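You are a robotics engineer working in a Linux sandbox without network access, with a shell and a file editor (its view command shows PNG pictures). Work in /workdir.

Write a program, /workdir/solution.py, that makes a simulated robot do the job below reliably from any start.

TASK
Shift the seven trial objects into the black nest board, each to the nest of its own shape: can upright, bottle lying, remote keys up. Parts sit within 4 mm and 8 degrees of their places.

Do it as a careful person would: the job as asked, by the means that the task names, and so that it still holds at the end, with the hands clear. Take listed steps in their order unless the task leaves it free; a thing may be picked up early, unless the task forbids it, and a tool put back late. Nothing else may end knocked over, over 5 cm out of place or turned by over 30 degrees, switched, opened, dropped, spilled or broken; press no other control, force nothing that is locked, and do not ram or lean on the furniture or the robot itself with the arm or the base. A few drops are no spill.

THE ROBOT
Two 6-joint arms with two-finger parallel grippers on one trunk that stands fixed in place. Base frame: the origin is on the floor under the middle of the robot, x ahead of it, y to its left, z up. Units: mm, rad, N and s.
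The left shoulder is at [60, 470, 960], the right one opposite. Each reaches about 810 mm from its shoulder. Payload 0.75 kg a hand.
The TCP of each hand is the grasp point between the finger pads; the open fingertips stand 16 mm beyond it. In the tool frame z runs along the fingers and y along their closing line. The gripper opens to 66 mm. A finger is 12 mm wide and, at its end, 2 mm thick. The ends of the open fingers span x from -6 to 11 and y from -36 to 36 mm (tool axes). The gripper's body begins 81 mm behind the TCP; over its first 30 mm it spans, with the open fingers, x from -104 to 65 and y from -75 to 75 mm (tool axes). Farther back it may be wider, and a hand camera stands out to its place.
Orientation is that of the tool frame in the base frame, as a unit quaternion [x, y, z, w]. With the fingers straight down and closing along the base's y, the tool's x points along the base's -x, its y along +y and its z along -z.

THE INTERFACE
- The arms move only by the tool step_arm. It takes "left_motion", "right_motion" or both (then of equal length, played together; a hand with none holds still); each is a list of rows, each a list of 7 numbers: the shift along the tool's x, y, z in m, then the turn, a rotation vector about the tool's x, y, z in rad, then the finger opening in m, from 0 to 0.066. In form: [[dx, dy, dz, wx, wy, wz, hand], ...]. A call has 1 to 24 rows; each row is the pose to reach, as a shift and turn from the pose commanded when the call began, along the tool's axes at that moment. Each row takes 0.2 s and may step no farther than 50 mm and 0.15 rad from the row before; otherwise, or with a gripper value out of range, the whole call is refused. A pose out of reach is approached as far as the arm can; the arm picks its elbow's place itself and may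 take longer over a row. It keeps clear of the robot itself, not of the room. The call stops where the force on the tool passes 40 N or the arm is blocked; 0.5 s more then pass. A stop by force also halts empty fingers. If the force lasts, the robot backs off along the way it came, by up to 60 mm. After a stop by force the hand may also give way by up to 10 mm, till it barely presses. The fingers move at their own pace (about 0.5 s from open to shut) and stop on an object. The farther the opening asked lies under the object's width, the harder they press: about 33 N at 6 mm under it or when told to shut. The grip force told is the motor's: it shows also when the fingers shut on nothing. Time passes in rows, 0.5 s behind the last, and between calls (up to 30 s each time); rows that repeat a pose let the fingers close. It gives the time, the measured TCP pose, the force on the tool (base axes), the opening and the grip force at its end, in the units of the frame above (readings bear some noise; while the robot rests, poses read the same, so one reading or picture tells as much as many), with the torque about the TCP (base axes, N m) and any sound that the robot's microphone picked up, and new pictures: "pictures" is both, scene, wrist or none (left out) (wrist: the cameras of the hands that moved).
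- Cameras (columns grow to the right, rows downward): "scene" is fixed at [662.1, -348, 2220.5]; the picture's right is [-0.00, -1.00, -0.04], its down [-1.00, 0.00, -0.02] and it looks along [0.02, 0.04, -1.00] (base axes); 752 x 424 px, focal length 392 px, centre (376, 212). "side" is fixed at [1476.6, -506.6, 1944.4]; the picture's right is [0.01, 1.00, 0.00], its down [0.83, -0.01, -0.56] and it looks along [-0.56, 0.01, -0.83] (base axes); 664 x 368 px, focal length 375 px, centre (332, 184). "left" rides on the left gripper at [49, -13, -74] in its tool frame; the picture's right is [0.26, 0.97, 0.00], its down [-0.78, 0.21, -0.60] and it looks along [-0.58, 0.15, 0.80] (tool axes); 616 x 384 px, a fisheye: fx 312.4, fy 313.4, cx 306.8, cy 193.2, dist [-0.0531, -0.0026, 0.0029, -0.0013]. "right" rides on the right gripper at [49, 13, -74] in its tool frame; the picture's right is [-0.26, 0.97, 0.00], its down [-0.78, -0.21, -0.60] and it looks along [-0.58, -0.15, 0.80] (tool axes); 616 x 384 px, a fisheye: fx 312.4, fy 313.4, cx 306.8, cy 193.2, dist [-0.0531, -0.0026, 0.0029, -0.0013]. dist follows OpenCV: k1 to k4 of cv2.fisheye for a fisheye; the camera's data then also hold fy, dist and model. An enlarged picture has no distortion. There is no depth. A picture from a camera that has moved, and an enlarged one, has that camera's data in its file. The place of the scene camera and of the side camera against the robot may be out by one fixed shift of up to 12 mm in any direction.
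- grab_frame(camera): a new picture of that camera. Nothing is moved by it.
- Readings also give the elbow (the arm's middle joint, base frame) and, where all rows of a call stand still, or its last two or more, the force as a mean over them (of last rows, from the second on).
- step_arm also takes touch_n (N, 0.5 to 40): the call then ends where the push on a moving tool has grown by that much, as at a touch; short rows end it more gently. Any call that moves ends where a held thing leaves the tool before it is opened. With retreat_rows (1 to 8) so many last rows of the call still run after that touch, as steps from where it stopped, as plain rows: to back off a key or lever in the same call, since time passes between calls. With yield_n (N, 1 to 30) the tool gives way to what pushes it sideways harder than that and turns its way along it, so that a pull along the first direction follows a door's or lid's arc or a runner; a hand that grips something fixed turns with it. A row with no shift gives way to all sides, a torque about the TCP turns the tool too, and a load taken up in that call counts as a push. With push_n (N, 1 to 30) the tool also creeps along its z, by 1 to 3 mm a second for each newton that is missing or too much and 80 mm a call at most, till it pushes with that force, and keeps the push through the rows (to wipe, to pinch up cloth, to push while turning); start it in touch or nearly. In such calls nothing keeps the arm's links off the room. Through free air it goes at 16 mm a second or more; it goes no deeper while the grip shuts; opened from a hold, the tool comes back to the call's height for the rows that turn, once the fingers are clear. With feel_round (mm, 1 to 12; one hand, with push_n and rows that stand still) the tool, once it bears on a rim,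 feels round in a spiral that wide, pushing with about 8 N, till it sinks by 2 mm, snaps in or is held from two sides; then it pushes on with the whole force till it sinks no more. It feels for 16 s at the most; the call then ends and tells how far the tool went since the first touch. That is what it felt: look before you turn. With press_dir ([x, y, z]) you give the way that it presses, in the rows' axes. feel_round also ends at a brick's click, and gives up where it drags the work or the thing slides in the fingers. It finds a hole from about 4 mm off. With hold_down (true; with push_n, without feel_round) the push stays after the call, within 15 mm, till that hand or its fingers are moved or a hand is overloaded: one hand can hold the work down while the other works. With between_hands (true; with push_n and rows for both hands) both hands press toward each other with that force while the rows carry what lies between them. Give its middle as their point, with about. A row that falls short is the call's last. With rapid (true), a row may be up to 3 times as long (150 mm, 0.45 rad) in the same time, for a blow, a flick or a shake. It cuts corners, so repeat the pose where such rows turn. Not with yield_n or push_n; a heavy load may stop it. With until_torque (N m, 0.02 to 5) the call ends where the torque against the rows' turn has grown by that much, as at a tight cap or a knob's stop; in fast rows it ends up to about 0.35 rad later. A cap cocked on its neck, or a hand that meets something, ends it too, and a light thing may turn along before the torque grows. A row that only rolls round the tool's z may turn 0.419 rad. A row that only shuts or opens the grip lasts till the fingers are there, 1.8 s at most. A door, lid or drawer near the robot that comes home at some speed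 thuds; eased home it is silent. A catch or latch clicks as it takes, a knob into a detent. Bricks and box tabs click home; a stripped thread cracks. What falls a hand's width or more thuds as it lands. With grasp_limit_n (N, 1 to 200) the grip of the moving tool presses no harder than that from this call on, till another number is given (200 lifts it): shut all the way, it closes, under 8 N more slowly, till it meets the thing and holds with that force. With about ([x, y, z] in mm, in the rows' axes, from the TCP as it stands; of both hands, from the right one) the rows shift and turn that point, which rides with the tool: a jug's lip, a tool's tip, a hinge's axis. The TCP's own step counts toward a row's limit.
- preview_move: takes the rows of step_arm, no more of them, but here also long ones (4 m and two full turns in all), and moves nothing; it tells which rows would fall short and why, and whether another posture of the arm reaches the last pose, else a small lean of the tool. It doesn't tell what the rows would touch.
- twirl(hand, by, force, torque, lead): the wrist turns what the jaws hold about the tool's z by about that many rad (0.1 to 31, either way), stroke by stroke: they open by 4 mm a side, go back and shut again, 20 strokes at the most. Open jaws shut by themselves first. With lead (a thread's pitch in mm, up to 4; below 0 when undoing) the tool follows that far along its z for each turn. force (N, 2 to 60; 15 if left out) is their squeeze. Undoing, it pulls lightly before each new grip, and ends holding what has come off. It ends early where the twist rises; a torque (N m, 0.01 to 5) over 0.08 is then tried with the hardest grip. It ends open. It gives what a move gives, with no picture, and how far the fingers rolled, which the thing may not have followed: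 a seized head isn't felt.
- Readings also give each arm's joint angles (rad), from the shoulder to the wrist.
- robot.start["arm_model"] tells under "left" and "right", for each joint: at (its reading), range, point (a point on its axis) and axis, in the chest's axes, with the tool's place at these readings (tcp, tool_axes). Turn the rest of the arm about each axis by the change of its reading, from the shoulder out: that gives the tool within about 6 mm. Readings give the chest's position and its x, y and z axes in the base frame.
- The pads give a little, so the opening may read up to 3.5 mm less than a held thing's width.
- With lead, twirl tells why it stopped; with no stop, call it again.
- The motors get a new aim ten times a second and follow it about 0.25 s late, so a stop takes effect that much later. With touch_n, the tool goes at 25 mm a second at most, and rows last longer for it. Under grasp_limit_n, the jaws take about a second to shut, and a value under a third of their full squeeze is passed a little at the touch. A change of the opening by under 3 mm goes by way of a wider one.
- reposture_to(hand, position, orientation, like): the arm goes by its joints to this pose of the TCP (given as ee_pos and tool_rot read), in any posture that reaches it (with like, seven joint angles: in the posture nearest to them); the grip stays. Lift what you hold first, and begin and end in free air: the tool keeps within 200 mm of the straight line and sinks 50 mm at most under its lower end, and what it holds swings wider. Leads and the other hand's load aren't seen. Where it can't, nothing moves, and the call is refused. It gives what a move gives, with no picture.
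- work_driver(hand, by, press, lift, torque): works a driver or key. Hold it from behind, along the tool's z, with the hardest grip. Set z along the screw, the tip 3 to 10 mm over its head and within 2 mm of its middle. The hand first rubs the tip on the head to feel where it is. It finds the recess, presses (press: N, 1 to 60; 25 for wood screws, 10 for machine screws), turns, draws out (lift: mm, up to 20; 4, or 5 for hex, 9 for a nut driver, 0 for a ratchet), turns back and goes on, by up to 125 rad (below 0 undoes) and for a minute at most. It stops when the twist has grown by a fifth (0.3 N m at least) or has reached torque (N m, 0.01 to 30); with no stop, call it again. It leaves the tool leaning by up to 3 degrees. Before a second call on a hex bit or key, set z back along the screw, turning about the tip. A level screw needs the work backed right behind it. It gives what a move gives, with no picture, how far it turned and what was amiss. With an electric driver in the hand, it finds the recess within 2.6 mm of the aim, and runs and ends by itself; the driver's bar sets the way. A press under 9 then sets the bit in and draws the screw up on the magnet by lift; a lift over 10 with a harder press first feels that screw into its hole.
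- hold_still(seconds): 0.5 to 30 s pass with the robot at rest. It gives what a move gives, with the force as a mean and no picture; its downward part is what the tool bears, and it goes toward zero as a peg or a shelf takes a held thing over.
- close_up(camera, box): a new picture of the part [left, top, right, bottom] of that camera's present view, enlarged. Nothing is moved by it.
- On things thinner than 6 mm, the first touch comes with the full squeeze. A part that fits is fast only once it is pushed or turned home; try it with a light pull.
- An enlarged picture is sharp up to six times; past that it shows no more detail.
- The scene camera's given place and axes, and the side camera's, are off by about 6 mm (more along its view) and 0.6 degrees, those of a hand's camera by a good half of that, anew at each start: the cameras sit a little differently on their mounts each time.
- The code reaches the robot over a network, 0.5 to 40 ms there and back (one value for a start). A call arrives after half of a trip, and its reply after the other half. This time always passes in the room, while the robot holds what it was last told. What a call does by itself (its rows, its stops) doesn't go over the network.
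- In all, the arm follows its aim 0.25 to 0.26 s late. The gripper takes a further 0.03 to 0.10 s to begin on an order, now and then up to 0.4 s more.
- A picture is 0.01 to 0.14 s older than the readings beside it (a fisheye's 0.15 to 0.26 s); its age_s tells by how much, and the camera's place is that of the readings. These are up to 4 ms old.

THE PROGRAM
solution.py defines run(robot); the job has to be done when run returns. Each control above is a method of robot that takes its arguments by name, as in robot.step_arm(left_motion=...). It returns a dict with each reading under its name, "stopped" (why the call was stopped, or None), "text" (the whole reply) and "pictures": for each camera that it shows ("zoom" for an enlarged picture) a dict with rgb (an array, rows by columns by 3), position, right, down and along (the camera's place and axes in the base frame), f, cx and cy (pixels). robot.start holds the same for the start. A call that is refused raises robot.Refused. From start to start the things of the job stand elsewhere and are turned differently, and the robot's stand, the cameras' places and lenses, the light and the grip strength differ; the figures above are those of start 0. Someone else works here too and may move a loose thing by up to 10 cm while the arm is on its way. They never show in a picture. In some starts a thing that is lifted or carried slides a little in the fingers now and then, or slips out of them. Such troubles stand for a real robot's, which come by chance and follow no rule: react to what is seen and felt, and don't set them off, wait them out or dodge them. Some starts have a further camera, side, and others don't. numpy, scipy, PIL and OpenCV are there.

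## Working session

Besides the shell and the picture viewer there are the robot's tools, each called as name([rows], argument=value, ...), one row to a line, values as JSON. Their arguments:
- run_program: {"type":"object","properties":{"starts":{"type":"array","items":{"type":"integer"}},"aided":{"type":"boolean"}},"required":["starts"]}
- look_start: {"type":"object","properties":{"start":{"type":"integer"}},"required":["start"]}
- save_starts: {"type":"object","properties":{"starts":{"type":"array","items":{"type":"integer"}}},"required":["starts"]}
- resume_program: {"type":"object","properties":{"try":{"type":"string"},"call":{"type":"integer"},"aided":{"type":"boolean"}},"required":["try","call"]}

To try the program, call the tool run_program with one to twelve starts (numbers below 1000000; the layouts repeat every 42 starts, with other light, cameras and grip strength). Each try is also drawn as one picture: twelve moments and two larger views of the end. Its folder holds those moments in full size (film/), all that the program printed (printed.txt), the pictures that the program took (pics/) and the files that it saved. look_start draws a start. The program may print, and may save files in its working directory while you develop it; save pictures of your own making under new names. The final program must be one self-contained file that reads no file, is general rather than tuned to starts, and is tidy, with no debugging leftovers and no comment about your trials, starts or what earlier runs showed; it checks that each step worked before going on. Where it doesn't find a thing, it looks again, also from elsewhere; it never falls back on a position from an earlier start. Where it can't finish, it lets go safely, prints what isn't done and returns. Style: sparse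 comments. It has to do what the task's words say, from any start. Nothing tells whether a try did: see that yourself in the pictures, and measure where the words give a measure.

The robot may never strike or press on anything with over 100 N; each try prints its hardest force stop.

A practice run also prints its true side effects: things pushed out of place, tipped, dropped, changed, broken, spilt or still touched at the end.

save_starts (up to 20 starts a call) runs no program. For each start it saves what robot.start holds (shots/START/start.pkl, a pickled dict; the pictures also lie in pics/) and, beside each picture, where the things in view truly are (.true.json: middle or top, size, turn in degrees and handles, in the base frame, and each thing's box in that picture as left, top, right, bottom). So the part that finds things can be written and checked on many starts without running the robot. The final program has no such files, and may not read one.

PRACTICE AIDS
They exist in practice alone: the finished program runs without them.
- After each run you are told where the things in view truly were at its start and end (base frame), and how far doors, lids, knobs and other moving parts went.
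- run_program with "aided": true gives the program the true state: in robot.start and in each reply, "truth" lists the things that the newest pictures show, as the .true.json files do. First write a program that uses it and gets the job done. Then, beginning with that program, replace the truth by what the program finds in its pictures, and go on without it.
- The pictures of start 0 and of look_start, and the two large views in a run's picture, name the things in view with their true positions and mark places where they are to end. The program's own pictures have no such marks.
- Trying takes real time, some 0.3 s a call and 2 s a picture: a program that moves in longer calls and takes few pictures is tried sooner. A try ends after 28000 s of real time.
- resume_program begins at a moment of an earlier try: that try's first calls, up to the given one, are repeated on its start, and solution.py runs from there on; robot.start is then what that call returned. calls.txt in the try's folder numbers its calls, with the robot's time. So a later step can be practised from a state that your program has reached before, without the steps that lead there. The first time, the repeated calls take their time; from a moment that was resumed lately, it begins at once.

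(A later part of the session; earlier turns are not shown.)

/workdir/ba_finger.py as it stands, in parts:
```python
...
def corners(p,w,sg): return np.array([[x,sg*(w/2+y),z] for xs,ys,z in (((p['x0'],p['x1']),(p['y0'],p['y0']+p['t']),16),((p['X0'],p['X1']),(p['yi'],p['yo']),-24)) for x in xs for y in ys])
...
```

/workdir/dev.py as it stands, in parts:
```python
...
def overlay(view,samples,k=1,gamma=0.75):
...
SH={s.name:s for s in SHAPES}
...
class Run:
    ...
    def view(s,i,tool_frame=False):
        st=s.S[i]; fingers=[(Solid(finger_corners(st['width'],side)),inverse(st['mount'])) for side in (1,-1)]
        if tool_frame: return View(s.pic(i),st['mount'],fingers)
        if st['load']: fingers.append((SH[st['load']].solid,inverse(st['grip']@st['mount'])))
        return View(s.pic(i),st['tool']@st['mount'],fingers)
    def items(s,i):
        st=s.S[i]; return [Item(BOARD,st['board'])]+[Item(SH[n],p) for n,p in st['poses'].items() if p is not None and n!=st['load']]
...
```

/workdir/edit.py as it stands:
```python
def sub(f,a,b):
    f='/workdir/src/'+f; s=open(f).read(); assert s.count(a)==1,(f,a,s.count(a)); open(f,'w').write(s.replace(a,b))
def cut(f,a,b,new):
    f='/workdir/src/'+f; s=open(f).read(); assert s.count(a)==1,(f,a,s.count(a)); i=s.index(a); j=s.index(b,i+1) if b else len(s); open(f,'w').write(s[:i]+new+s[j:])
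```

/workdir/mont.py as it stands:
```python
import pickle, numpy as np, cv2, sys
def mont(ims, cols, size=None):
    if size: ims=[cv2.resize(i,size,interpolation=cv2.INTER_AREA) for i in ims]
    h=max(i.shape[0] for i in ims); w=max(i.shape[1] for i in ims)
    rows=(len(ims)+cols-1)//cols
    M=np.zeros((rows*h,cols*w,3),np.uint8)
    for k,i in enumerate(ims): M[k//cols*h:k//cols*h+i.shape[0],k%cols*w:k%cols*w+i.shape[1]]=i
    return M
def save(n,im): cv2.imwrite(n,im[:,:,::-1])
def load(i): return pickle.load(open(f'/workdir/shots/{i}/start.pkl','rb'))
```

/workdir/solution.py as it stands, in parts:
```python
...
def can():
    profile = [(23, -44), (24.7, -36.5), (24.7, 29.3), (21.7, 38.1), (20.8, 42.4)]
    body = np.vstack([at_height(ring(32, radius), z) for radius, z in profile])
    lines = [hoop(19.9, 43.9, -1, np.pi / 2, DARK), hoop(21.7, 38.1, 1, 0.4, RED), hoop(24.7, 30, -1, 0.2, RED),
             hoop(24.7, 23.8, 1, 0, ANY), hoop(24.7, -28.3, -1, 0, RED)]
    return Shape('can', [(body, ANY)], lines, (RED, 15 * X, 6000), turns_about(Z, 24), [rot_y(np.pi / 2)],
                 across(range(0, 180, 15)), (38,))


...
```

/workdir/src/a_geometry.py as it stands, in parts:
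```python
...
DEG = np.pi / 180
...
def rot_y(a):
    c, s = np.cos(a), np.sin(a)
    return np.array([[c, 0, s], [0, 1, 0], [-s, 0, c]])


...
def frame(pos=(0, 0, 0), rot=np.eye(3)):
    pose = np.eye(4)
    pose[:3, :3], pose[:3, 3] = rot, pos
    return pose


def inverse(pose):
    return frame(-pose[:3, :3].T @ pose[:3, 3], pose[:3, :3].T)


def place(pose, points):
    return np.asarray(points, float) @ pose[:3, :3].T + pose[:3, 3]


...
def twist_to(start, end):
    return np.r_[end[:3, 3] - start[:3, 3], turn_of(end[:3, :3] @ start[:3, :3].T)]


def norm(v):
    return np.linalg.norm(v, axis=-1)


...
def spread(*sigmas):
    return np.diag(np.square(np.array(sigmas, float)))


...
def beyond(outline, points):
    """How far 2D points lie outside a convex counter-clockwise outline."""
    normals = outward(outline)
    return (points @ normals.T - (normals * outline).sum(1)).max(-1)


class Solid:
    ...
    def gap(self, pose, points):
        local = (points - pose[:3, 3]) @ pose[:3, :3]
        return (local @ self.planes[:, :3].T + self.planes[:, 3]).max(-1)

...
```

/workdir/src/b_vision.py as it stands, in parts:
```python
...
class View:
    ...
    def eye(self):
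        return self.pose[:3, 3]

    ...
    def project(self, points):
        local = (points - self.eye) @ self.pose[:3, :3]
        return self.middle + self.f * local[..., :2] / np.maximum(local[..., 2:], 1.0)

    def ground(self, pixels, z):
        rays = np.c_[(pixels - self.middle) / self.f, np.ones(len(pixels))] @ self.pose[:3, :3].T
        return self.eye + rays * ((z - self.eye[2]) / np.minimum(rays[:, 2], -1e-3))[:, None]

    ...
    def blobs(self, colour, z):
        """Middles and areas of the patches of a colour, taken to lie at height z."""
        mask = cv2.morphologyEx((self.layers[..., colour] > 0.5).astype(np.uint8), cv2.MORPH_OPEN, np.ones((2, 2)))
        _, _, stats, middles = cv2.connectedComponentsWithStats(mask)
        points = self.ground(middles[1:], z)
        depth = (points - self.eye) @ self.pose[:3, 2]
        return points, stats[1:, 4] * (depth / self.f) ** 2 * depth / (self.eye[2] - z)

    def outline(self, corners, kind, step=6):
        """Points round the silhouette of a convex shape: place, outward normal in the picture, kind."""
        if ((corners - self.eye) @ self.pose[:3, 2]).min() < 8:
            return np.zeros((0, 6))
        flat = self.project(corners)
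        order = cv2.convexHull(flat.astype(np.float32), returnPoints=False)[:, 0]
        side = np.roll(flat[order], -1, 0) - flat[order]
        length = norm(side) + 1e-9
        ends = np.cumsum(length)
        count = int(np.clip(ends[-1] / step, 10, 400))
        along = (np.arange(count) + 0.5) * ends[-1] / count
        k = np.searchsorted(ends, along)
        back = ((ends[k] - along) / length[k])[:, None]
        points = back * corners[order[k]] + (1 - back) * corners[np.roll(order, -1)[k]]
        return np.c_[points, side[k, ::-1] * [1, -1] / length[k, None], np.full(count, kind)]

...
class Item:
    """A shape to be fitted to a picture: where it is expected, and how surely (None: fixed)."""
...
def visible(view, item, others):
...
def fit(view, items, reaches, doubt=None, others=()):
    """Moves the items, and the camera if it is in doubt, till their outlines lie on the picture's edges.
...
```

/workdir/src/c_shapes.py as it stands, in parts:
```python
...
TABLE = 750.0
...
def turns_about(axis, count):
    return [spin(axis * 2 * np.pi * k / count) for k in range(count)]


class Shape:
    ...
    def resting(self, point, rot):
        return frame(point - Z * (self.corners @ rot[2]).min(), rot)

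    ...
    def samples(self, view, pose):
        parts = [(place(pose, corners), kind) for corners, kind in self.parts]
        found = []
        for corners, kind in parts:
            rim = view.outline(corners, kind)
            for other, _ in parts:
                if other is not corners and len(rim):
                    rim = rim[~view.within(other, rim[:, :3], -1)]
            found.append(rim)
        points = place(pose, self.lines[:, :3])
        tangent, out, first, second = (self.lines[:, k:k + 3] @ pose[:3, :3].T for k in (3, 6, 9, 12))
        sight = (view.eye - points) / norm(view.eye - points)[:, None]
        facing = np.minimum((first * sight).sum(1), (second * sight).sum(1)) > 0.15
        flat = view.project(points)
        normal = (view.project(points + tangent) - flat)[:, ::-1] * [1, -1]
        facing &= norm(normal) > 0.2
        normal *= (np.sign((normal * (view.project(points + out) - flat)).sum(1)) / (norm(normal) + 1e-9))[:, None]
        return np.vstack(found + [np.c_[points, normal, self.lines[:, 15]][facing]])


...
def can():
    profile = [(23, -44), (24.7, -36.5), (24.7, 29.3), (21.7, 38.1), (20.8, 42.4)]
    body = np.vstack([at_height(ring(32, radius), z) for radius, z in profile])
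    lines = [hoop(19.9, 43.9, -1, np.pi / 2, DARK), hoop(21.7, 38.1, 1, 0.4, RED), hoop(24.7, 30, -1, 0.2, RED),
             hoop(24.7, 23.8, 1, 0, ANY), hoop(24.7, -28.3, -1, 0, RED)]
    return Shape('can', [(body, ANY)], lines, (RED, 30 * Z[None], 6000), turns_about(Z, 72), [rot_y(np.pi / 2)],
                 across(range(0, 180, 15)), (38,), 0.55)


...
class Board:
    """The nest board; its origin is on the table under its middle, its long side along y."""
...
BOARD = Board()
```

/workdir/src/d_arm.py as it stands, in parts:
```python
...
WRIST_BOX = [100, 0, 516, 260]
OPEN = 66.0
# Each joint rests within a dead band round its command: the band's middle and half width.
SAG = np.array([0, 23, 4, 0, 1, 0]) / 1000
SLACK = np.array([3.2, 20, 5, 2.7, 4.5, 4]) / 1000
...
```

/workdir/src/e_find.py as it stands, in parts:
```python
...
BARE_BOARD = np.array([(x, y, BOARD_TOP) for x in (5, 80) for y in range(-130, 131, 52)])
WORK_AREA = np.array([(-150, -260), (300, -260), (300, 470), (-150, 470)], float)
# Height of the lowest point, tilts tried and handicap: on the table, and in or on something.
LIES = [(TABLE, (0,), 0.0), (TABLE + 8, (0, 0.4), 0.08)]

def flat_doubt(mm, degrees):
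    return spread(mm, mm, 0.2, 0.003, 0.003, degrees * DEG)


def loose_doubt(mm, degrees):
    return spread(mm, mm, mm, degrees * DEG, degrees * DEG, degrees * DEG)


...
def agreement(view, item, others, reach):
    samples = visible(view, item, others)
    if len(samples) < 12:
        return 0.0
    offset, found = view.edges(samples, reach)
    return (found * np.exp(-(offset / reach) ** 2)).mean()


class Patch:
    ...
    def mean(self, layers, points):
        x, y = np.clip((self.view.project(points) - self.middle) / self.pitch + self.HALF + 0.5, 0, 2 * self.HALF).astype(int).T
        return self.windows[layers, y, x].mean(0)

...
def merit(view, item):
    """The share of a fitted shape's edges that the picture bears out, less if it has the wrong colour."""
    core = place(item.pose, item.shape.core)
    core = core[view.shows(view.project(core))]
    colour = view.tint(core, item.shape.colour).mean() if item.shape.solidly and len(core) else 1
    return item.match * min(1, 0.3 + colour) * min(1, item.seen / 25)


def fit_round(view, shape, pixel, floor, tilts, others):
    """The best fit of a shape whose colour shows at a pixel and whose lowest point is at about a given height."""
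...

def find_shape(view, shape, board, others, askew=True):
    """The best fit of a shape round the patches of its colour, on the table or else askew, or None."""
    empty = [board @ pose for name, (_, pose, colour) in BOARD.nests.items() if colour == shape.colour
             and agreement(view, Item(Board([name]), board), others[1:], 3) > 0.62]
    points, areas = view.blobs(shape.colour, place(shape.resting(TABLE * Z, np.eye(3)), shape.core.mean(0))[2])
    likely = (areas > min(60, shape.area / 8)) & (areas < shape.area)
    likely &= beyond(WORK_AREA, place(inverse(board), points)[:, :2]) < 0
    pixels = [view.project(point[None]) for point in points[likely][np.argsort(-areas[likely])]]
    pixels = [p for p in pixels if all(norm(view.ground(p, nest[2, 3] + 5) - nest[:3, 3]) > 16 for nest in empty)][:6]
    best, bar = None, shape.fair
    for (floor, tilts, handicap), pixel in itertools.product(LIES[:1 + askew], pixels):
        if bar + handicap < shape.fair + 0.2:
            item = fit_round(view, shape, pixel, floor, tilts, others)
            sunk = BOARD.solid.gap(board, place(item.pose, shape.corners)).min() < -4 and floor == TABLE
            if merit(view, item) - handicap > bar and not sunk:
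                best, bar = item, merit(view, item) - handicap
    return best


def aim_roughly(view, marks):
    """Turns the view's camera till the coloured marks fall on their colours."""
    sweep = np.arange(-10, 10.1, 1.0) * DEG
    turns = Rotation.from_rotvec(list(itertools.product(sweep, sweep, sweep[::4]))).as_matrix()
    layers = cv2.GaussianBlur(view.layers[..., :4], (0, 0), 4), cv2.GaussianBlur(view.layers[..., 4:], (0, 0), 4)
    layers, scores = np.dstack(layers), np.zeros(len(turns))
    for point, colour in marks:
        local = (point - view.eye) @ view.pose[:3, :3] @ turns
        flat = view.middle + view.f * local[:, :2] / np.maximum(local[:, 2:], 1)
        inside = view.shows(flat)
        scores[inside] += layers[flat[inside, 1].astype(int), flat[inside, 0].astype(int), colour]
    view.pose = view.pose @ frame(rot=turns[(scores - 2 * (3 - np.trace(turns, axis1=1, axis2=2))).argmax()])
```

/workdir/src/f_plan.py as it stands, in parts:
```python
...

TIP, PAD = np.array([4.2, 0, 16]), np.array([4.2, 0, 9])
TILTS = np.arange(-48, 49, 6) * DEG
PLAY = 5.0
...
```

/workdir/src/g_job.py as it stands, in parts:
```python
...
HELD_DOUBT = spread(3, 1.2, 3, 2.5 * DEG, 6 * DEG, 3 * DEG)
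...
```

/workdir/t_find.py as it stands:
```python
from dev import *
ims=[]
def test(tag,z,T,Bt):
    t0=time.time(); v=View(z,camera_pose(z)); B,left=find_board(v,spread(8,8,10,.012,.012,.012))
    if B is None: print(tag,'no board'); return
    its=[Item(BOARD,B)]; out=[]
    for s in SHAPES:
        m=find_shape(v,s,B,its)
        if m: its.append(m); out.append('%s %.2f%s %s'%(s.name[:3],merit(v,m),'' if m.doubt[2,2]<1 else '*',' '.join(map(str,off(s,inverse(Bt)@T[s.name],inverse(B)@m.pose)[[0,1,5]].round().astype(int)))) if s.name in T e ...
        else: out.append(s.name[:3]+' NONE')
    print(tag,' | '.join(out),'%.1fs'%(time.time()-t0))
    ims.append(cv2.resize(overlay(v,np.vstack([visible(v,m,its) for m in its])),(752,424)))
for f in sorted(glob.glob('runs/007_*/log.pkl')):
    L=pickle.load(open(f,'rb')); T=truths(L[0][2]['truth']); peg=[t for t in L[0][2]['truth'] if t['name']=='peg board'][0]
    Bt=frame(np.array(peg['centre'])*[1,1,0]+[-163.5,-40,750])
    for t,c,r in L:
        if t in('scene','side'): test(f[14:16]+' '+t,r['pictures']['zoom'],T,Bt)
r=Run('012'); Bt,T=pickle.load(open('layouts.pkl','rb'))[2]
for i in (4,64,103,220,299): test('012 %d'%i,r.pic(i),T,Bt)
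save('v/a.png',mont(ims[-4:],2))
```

View /workdir/v/a.png

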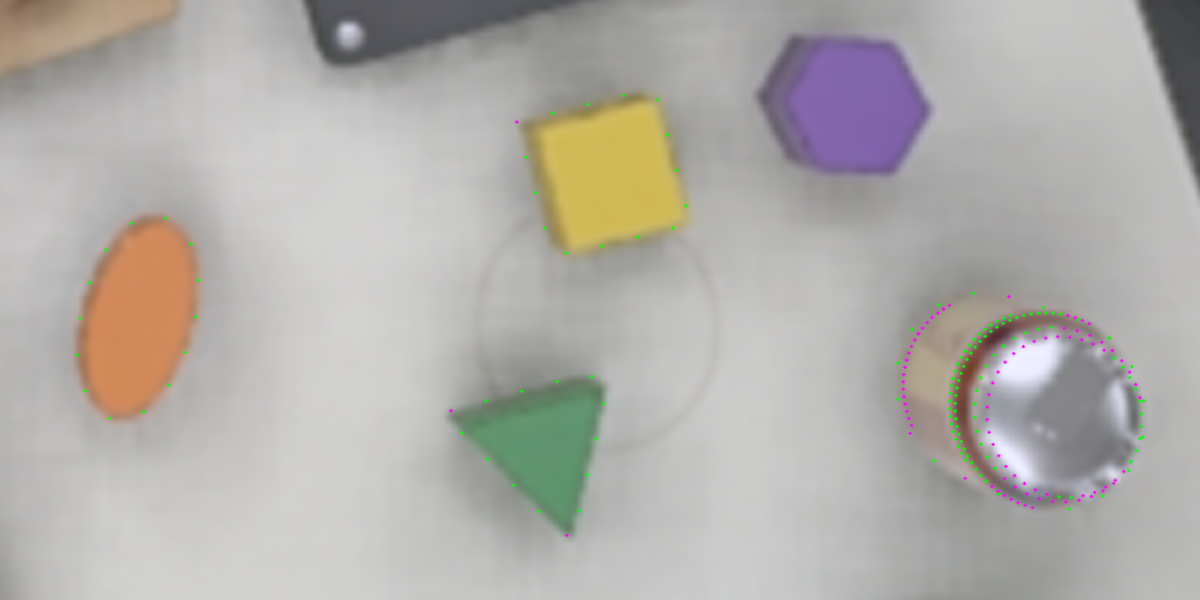

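```bash
cd /workdir; python3 - <<'E'
from edit import *
sub('b_vision.py',"count = int(np.clip(ends[-1] / step, 10, 400))","count = int(np.clip(ends[-1] / step, min(32, ends[-1] / 2 + 4), 400))")
cut('c_shapes.py',"        points = place(pose, self.lines[:, :3])","        sight =","""        lines = self.lines[::int(np.clip(1.7 * norm(pose[:3, 3] - view.eye) / view.f, 1, 3))]
        points = place(pose, lines[:, :3])
        tangent, out, first, second = (lines[:, k:k + 3] @ pose[:3, :3].T for k in (3, 6, 9, 12))
""")
sub('c_shapes.py',"np.c_[points, normal, self.lines[:, 15]]","np.c_[points, normal, lines[:, 15]]")
sub('e_find.py',"min(60, shape.area / 8)","25")
sub('c_shapes.py',"(38,), 0.55)","(38,), 0.5)")
E
sed -i 's/m=find_shape(v,s,B,its)/m=find_shape(v,s,B,its,tag[:3]=="012")/' t_find.py; python3 t_find.py
```

```text
1/ scene can 0.69 -1 1 -1 | bot 0.84 0 1 0 | rem 1.00 -1 0 0 | cub 1.00 0 0 0 | thr 0.97 0 0 -1 | six 0.96 0 1 -1 | ova 1.00 0 0 -1 5.3s
1/ side can 0.64 -1 0 1 | bot NONE | rem 1.00 0 0 0 | cub 0.96 0 0 0 | thr 0.81 0 0 -2 | six 1.00 -1 0 2 | ova 0.97 0 0 0 4.7s
18 scene can 0.66 -1 1 2 | bot 0.83 -1 1 2 | rem 1.00 -1 1 0 | cub 0.92 0 0 0 | thr 0.93 -1 0 0 | six 0.93 -1 0 0 | ova 1.00 -1 0 1 5.7s
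18 side can 0.70 -1 0 1 | bot NONE | rem 0.87 0 1 0 | cub NONE | thr NONE | six NONE | ova NONE 6.7s
38 scene can 0.63 0 1 -2 | bot 0.80 -1 -1 -1 | rem 1.00 -1 1 0 | cub 1.00 -1 0 0 | thr 0.93 -1 0 0 | six 0.85 0 0 -2 | ova 1.00 0 0 0 4.3s
38 side can 0.65 -1 0 0 | bot 0.77 -1 0 0 | rem 1.00 -1 1 0 | cub 0.98 0 0 -1 | thr 0.95 0 0 1 | six 0.82 0 0 0 | ova 0.98 0 0 0 4.5s
4/ scene can 0.68 -1 1 -2 | bot 0.84 -1 0 0 | rem 1.00 -1 0 1 | cub 0.87 0 -1 0 | thr 0.90 -1 0 0 | six 0.96 -1 0 1 | ova 1.00 0 -1 0 5.8s
4/ side can NONE | bot NONE | rem 0.83 0 3 0 | cub 0.89 0 0 -4 | thr NONE | six NONE | ova 0.95 0 2 4 5.1s
7/ scene can 0.66 0 0 -1 | bot 0.86 0 0 -1 | rem 1.00 -1 0 0 | cub 0.98 0 0 0 | thr 0.97 0 0 0 | six 0.86 0 0 3 | ova 0.98 1 0 0 5.6s
7/ side can 0.72 -1 1 1 | bot 0.86 -1 1 2 | rem 0.95 -1 1 0 | cub 0.96 0 0 0 | thr 0.95 0 1 1 | six 0.90 0 0 -15 | ova 1.00 0 0 2 4.4s
012 4 can 0.55 -1 1 -2 | bot 0.84 -1 1 0 | rem 1.00 -1 0 -1 | cub 0.88 0 0 0 | thr 0.91 0 0 0 | six 1.00 -1 0 0 | ova 1.00 0 0 0 14.1s
012 64 can NONE | bot 0.85 0 1 -1 | rem 1.00 0 0 -1 | cub 0.88 0 0 0 | thr 0.91 0 0 0 | six NONE | ova 1.00 0 0 0 7.2s
012 103 can NONE | bot 0.87 -1 1 -1 | rem 1.00 0 0 -1 | cub 0.94* -73 -254 3 | thr 0.91 0 0 0 | six NONE | ova 1.00 0 0 0 8.5s
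012 220 can NONE | bot 0.88 0 1 -1 | rem 0.95 -70 -436 82 | cub 1.00* -75 -256 11 | thr 0.91 0 0 0 | six NONE | ova NONE 9.0s
012 299 can NONE | bot 0.93 -12 -141 14 | rem 0.95 -70 -436 82 | cub 1.00* -75 -256 12 | thr NONE | six NONE | ova NONE 8.4s
```

```bash
cd /workdir; cat > t3.py <<'E'
from dev import *
r=Run('012'); ims=[]
for i,n in ((58,'six-sided prism'),(61,'six-sided prism'),(121,'six-sided prism'),(89,'cube'),(192,'oval block'),(214,'oval block'),(217,'oval block'),(252,'bottle'),(296,'bottle'),(121,'can'),(36,'can'),(121,'three-sided prism'),(144,'three-sided prism'),(8,'cube'),(28,'oval block')):
    v=r.view(i); its=[m for m in r.items(i) if m.shape is not SH[n] and getattr(m.shape,'name','')[:3] not in('thr','bot')]; t0=time.time()
    m=find_shape(v,SH[n],r.S[i]['board'],its)
    print(i,n,m and (round(merit(v,m),2),m.seen,place(inverse(r.S[i]['board']),m.pose[:3,3]),m.pose[2,:3]),'%.1f'%(time.time()-t0))
    ims.append(cv2.resize(overlay(v,visible(v,m,its) if m else []),(480,480),interpolation=cv2.INTER_AREA))
save('v/a.png',mont(ims[:12],4))
E
python3 t3.py
```

```text
58 six-sided prism (np.float64(0.92), 122, array([-50.23,  57.53,  28.61]), array([ 0.03,  0.94, -0.35])) 1.5
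61 six-sided prism (np.float64(0.89), 81, array([-50.79,  57.44,  29.08]), array([ 0.01,  0.94, -0.35])) 1.5
121 six-sided prism (np.float64(1.0), 74, array([-50.44,  57.94,  28.07]), array([ 0.02,  0.94, -0.35])) 1.3
89 cube (np.float64(1.0), 48, array([-44.42, -51.44,  26.92]), array([-0.95, -0.32, -0.  ])) 1.7
192 oval block (np.float64(1.0), 60, array([-46.32, 116.99,  25.46]), array([-0.2 ,  0.21,  0.96])) 2.0
214 oval block (np.float64(0.86), 81, array([-44.49, 111.86,  25.31]), array([0.08, 0.72, 0.69])) 4.6
217 oval block (np.float64(0.93), 86, array([-45.13, 111.65,  24.83]), array([-0.06,  0.72, -0.69])) 1.9
252 bottle (np.float64(0.87), 138, array([ -7.55, 362.8 ,  17.65]), array([-0.,  0.,  1.])) 0.8
296 bottle (np.float64(0.84), 146, array([-17.92, 219.95,  17.66]), array([-0.,  0.,  1.])) 9.8
121 can (np.float64(0.79), 203, array([ -43.73, -116.08,   49.76]), array([-0.01,  0.02,  1.  ])) 6.3
36 can (np.float64(0.72), 32, array([266.65,  -8.03,  42.84]), array([-0.92, -0.03, -0.39])) 8.4
121 three-sided prism None 0.1
144 three-sided prism (np.float64(0.94), 81, array([ 65.36, 263.02,  17.96]), array([-0.,  0.,  1.])) 0.4
8 cube None 4.8
28 oval block None 8.0
```

View /workdir/v/a.png

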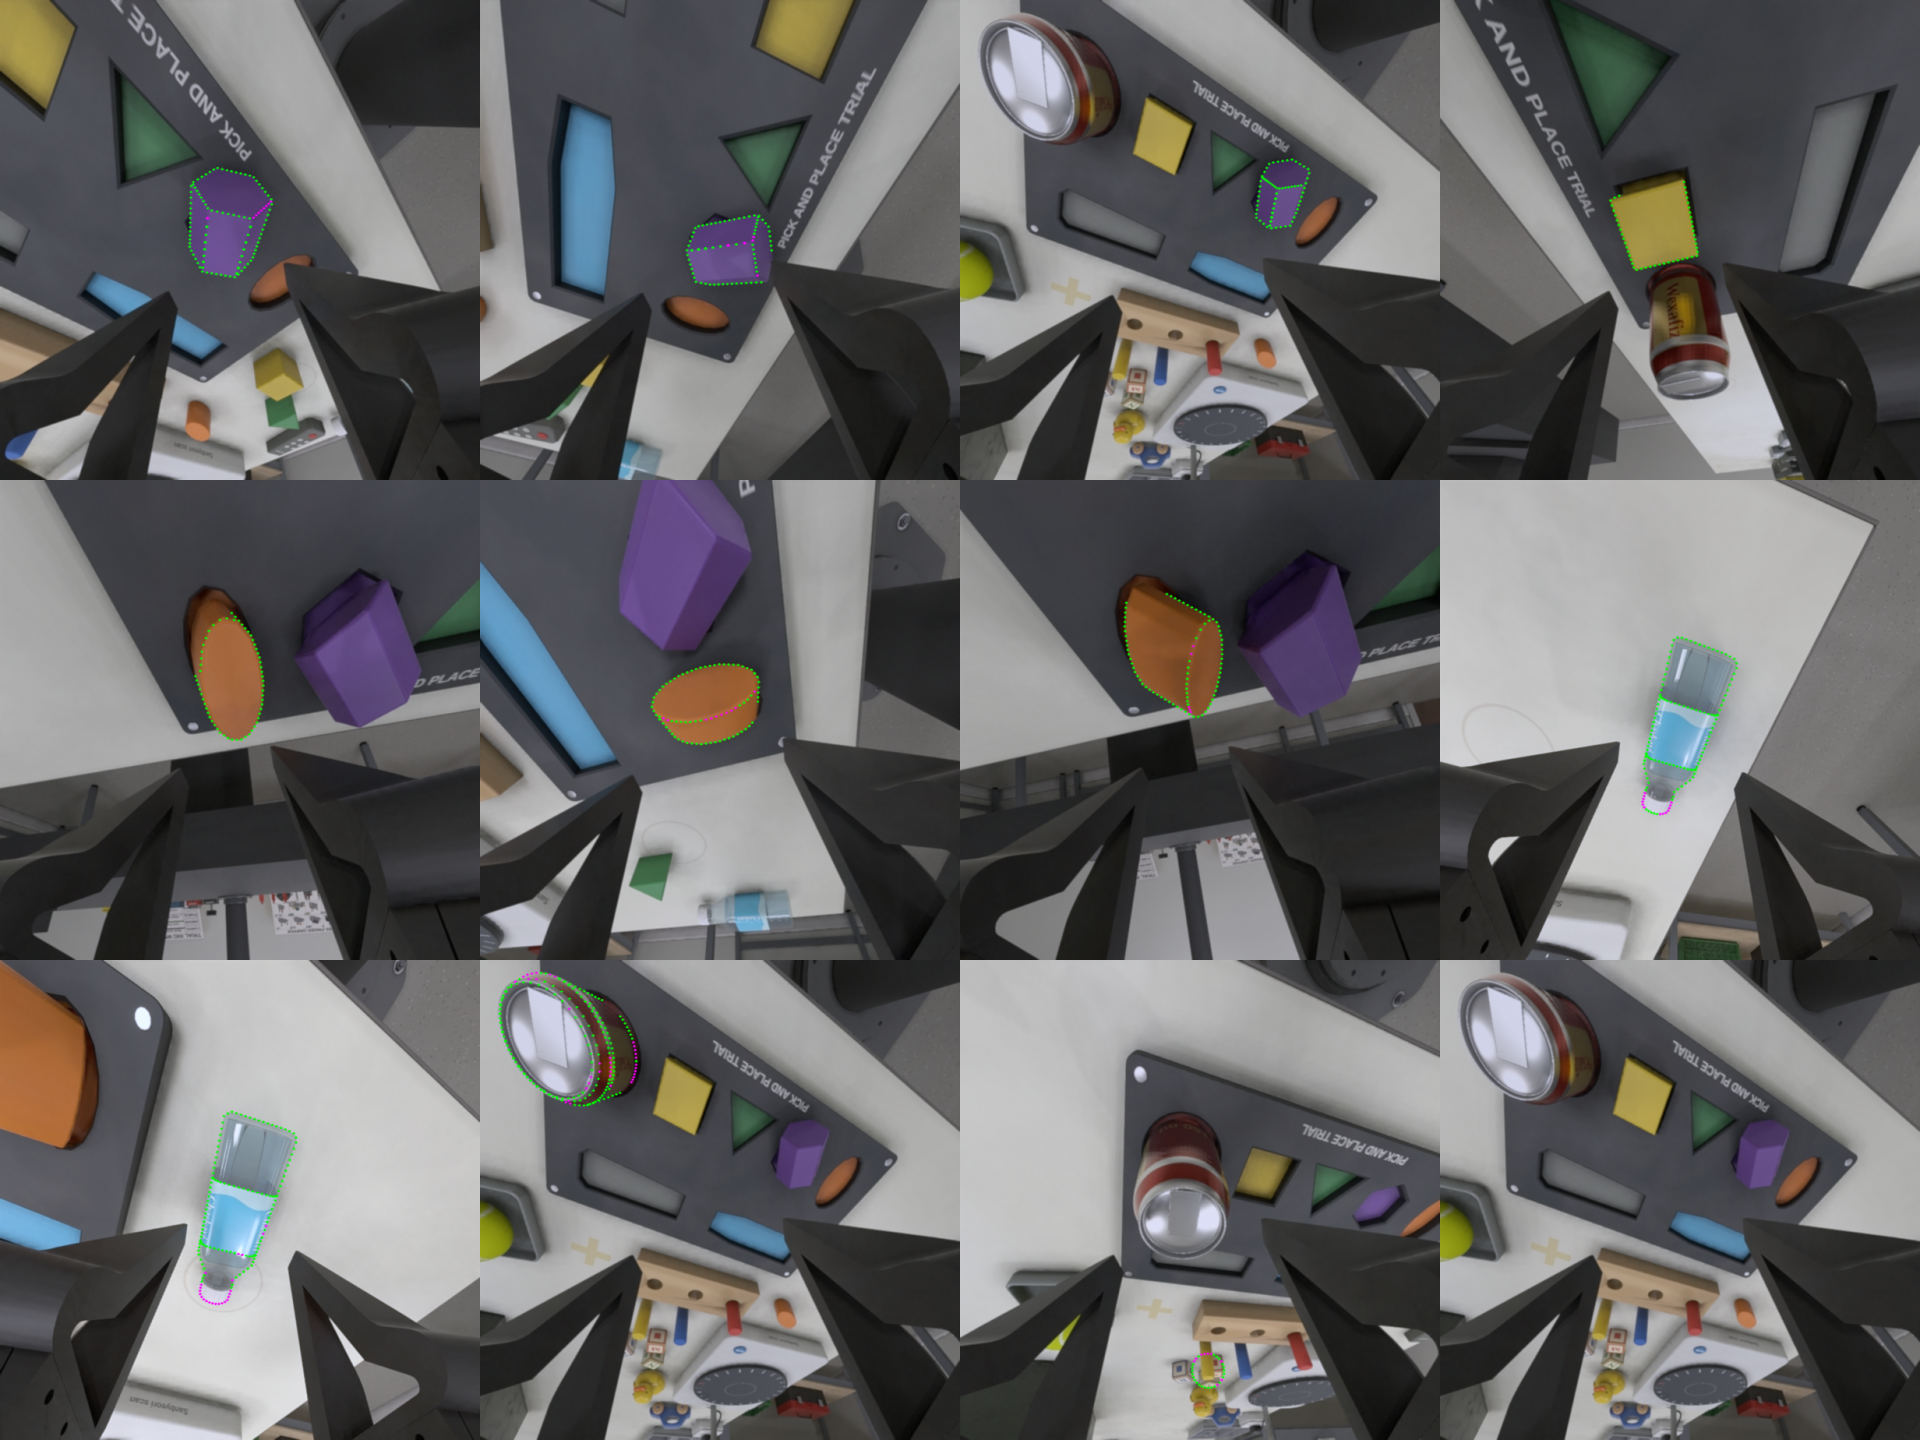

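```bash
cd /workdir; python3 - <<'E'
from edit import *
cut('e_find.py','WORK_AREA =','# Height of the lowest','''# Where the things may be, in the board's frame: beside the board, and on or round it.
AREAS = [np.array([(x0, y0), (x1, y0), (x1, y1), (x0, y1)], float)
         for x0, x1, y0, y1 in ((-150, 260, 125, 455), (-150, 140, -230, 180))]
''')
cut('e_find.py','def find_shape','def aim_roughly','''def find_shape(view, shape, board, others, askew=True):
    """The best fit of a shape round the patches of its colour, on the table or else askew, or None."""
    points, areas = view.blobs(shape.colour, place(shape.resting(TABLE * Z, np.eye(3)), shape.core.mean(0))[2])
    inside = np.min([beyond(area, place(inverse(board), points)[:, :2]) for area in AREAS], 0) < 0
    likely = inside & (areas > 25) & (areas < shape.area)
    pixels = [view.project(point[None]) for point in points[likely][np.argsort(-areas[likely])[:6]]]
    nests = [(place(board, pose[:3, 3]), agreement(view, Item(Board([name]), board), others[1:], 3))
             for name, (_, pose, colour) in BOARD.nests.items() if colour == shape.colour]
    best, bar = None, shape.fair
    for (floor, tilts, handicap), pixel in itertools.product(LIES[:1 + askew], pixels):
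        empty = max([looks for nest, looks in nests if norm(view.ground(pixel, nest[2] + 5) - nest) < 16], default=0)
        if max(bar + handicap, empty) < shape.fair + 0.2:
            item = fit_round(view, shape, pixel, floor, tilts, others)
            sunk = BOARD.solid.gap(board, place(item.pose, shape.corners)).min() < -4 and floor == TABLE
            if merit(view, item) > max(bar + handicap, empty) and not sunk:
                best, bar = item, merit(view, item) - handicap
    return best


def fit_held(view, held, usual):
    """Where a held shape sits in the tool's frame: as before, unless a slid or swung pose suits clearly better."""
    fit(view, [held], (4, 3))
    best, bar = held, held.match + 0.06
    for swing, reach in ((0, 7), (0, 14), (0, 28), (12, 28), (-12, 28), (25, 28), (-25, 28), (45, 40), (-45, 40)):
        if best.match < usual - 0.06:
            item = Item(held.shape, frame(PAD) @ frame(rot=rot_y(swing * DEG)) @ frame(-PAD) @ held.prior, HELD_DOUBT)
            fit(view, [item], np.geomspace(reach, 3, 7))
            if item.match > bar and item.seen > 0.5 * held.seen:
                best, bar = item, item.match
    return best


''')
sub('e_find.py','\n\ndef flat_doubt','HELD_DOUBT = spread(4, 1.2, 4, 3 * DEG, 7 * DEG, 3 * DEG)\n\n\ndef flat_doubt')
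sub('f_plan.py',"TIP, PAD = np.array([4.2, 0, 16]), np.array([4.2, 0, 9])\n","")
sub('d_arm.py',"OPEN = 66.0\n","OPEN = 66.0\nTIP, PAD = np.array([4.2, 0, 16]), np.array([4.2, 0, 9])\n")
sub('c_shapes.py',"turns_about(Z, 72)","turns_about(Z, 24)")
E
cat > t4.py <<'E'
from dev import *
r=Run('012'); rng=np.random.default_rng(0); U=[1,1,1,1/DEG,1/DEG,1/DEG]
for ref,later in ((24,(28,30)),(46,(50,52)),(76,(81,83)),(157,(161,163)),(180,(184,186)),(202,(206,208)),(235,(239,241))):
    st=r.S[ref]; s=SH[st['load']]; a=fit_held(r.view(ref,True),Item(s,inverse(st['grip']),HELD_DOUBT),1.0)
    print(s.name,'ref',a.match,np.sqrt(np.diag(a.error))*U)
    for i in later:
        v=r.view(i,True); t0=time.time(); b=fit_held(v,Item(s,a.pose,a.error+loose_doubt(.15,.2)),a.match); out=[]
        t1=time.time()-t0
        for k in range(8):
            p=frame(PAD+rng.normal(size=3)*[3,0,3])@frame(rot=rot_y(rng.normal()*6*DEG))@frame(-PAD)@a.pose
            c=fit_held(v,Item(s,p,a.error+loose_doubt(.15,.2)),a.match); low=s.corners[s.corners[:,2].argsort()[:len(s.corners)//4]]
            out.append(norm(place(c.pose,low)-place(a.pose,low)).max())
        print('   ',i,round(b.match,2),twist_to(a.pose,b.pose)*U,np.round(out,1),'%.1fs'%t1)
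E
python3 t4.py
```

```text
can ref 0.6652173913043479 [0.11 0.09 0.14 0.41 0.14 2.04]
    28 0.67 [-0.03  0.11  0.1  -0.09 -0.02 -0.26] [3.3 4.5 2.7 4.  3.3 3.3 3.3 4.1] 0.0s
    30 0.67 [ 0.11 -0.02 -0.    0.08  0.16  0.  ] [ 2.1  9.5  3.5 10.6  9.5  3.1  1.9  3.1] 0.0s
six-sided prism ref 0.9411764705882353 [0.15 0.13 0.27 0.35 0.25 0.53]
    50 0.76 [ 0.09 -0.02 -0.03  0.    0.07  0.12] [0.3 0.4 0.4 0.3 0.3 0.3 0.3 0.3] 0.4s
    52 0.85 [ 0.09 -0.01 -0.03  0.02  0.06  0.07] [0.5 0.4 7.3 7.3 0.4 7.1 0.4 0.5] 0.4s
cube ref 0.9696969696969697 [0.14 0.18 0.27 0.58 0.28 0.48]
    81 0.91 [ 0.19  0.05 -0.13  0.05  0.11  0.03] [0.9 0.9 0.7 0.7 1.  0.9 0.7 0.7] 0.0s
    83 0.95 [ 0.11 -0.03 -0.03  0.09  0.04  0.06] [ 0.4 36.4  7.4  7.2  0.5  0.3  0.4  0.4] 0.0s
remote ref 1.0 [0.06 0.09 0.13 0.52 0.22 0.14]
    161 0.99 [ 0.1  -0.08 -0.11  0.08  0.16  0.21] [0.8 0.8 0.8 0.7 0.8 0.8 0.8 0.8] 0.0s
    163 0.97 [ 0.13 -0.07 -0.11  0.09  0.23  0.24] [ 0.8  0.8  0.8 26.   0.8  0.8  0.8  0.8] 0.0s
oval block ref 0.984375 [0.15 0.16 0.37 0.44 0.34 0.6 ]
    184 0.89 [ 0.23  0.01 -0.29 -0.17  0.05  0.03] [3.1 3.1 1.5 1.1 3.  0.9 1.4 2.9] 0.4s
    186 0.92 [ 0.1  -0.03 -0.19 -0.27  0.08 -0.14] [ 2.2  1.3  2.6 14.3  1.2  1.8 14.2  2. ] 0.5s
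oval block ref 0.9493670886075949 [0.15 0.18 0.28 0.75 0.34 0.52]
    206 0.94 [-0.1  -0.06  0.11  0.1   0.32  0.07] [ 0.6  0.7  0.7  0.7  0.7  0.7  0.2 13.9] 0.0s
    208 0.81 [-0.06  0.02  0.04  0.29  0.15  0.11] [15.1  8.3 22.8  7.6 21.6 10.   8.8  9.6] 0.4s
three-sided prism ref 0.9696969696969697 [0.29 0.29 0.51 1.14 0.83 0.42]
    239 0.91 [ 0.12  0.   -0.01 -0.15  0.18 -0.09] [2.8 2.9 1.2 2.6 3.3 3.2 3.4 2.9] 0.0s
    241 0.93 [ 0.13 -0.02 -0.02 -0.06  0.09 -0.01] [1.8 2.  1.9 1.8 1.9 2.  2.  2.1] 0.0s
```

```bash
cd /workdir; cat > t4.py <<'E'
from dev import *
r=Run('012'); rng=np.random.default_rng(0); U=[1,1,1,1/DEG,1/DEG,1/DEG]
for ref,later in ((24,(28,)),(46,()),(76,()),(157,()),(180,()),(202,()),(235,(239,))):
    st=r.S[ref]; s=SH[st['load']]; a=fit_held(r.view(ref,True),Item(s,inverse(st['grip']),HELD_DOUBT),1.0)
    for i in (ref,)+later:
        v=r.view(i,True); out=[]; ms=[]
        for k in range(10):
            p=frame(PAD+rng.normal(size=3)*[3,0,3])@frame(rot=rot_y(rng.normal()*6*DEG))@frame(-PAD)@a.pose
            c=fit_held(v,Item(s,p,a.error+loose_doubt(.15,.2)),a.match); low=s.corners[:,2].min()*Z
            out.append(norm(place(c.pose,low)-place(a.pose,low))); ms.append(c.match)
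        print(s.name[:4],i,round(a.match,2),np.round(out,1),np.round(ms,2),twist_to(a.pose,c.pose)*U)
E
python3 t4.py
```

```text
can 24 0.67 [1.4 3.8 1.6 1.6 0.2 0.2 0.2 0.2 1.8 0.2] [0.7  0.61 0.62 0.62 0.65 0.67 0.65 0.65 0.69 0.66] [-0.11  0.06  0.13 -0.16 -0.05 -0.68]
can 28 0.67 [3.1 9.4 9.3 3.1 0.5 3.8 8.8 5.3 9.3 3.1] [0.69 0.64 0.57 0.69 0.67 0.66 0.63 0.63 0.57 0.69] [ 1.52 -0.17 -0.8   0.46  1.76  0.27]
six- 46 0.94 [0. 0. 0. 0. 0. 0. 0. 0. 0. 0.] [0.94 0.94 0.94 0.94 0.94 0.94 0.94 0.94 0.94 0.94] [ 0.   -0.    0.01 -0.    0.01 -0.  ]
cube 76 0.97 [0.  0.4 0.4 0.  0.1 0.  0.2 0.  0.  0. ] [0.97 0.95 0.97 0.97 0.97 0.97 0.92 0.97 0.98 0.97] [ 0.01  0.01 -0.03  0.   -0.04 -0.01]
remo 157 1.0 [0. 0. 0. 0. 0. 0. 0. 0. 0. 0.] [1. 1. 1. 1. 1. 1. 1. 1. 1. 1.] [ 0.    0.   -0.    0.01  0.01  0.01]
oval 180 0.98 [1.3 0.  1.3 0.  0.2 1.3 0.  0.  0.  0.1] [0.94 0.98 0.94 0.98 0.94 0.94 0.98 0.98 0.98 0.98] [ 0.01  0.02 -0.08  0.02 -0.02 -0.03]
oval 202 0.95 [ 0.2 12.4  0.7  5.4  0.   0.   0.   0.1  0.   0. ] [0.92 0.62 0.95 0.79 0.96 0.96 0.96 0.92 0.95 0.96] [-0.01 -0.03  0.   -0.16  0.06 -0.05]
thre 235 0.97 [0.1 0.4 0.1 0.  0.4 0.2 0.1 0.1 0.1 0.4] [0.97 1.   0.93 0.97 1.   0.93 0.97 0.97 0.97 1.  ] [-0.59  0.07  0.54 -0.34  3.13 -0.38]
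thre 239 0.97 [2.7 2.4 2.3 2.4 2.3 2.3 2.6 2.8 2.2 2.6] [0.88 0.9  0.89 0.92 0.86 0.86 0.86 0.88 0.86 0.86] [ 0.89  1.32 -1.52  0.14  1.83  0.05]
```

```bash
cd /workdir; cat > t5.py <<'E'
from dev import *
r=Run('012'); ims=[]
for i,ref in ((24,24),(28,24),(235,235),(239,235)):
    st=r.S[ref]; s=SH[st['load']]; a=fit_held(r.view(ref,True),Item(s,inverse(st['grip']),HELD_DOUBT),1.0)
    v=r.view(i,True); im=overlay(v,visible(v,a,[]),3,0.6); c=v.project(a.pose[:3,3])*3
    ims.append(cv2.getRectSubPix(im,(640,900) if s.name=='can' else (640,900),(c[0],c[1]+(100 if s.name=='can' else 0))))
save('v/a.png',mont(ims[:2]+[np.vstack([m[225:675] for m in ims[2:]])],3))
E
python3 t5.py
```

```text
(no output)
```

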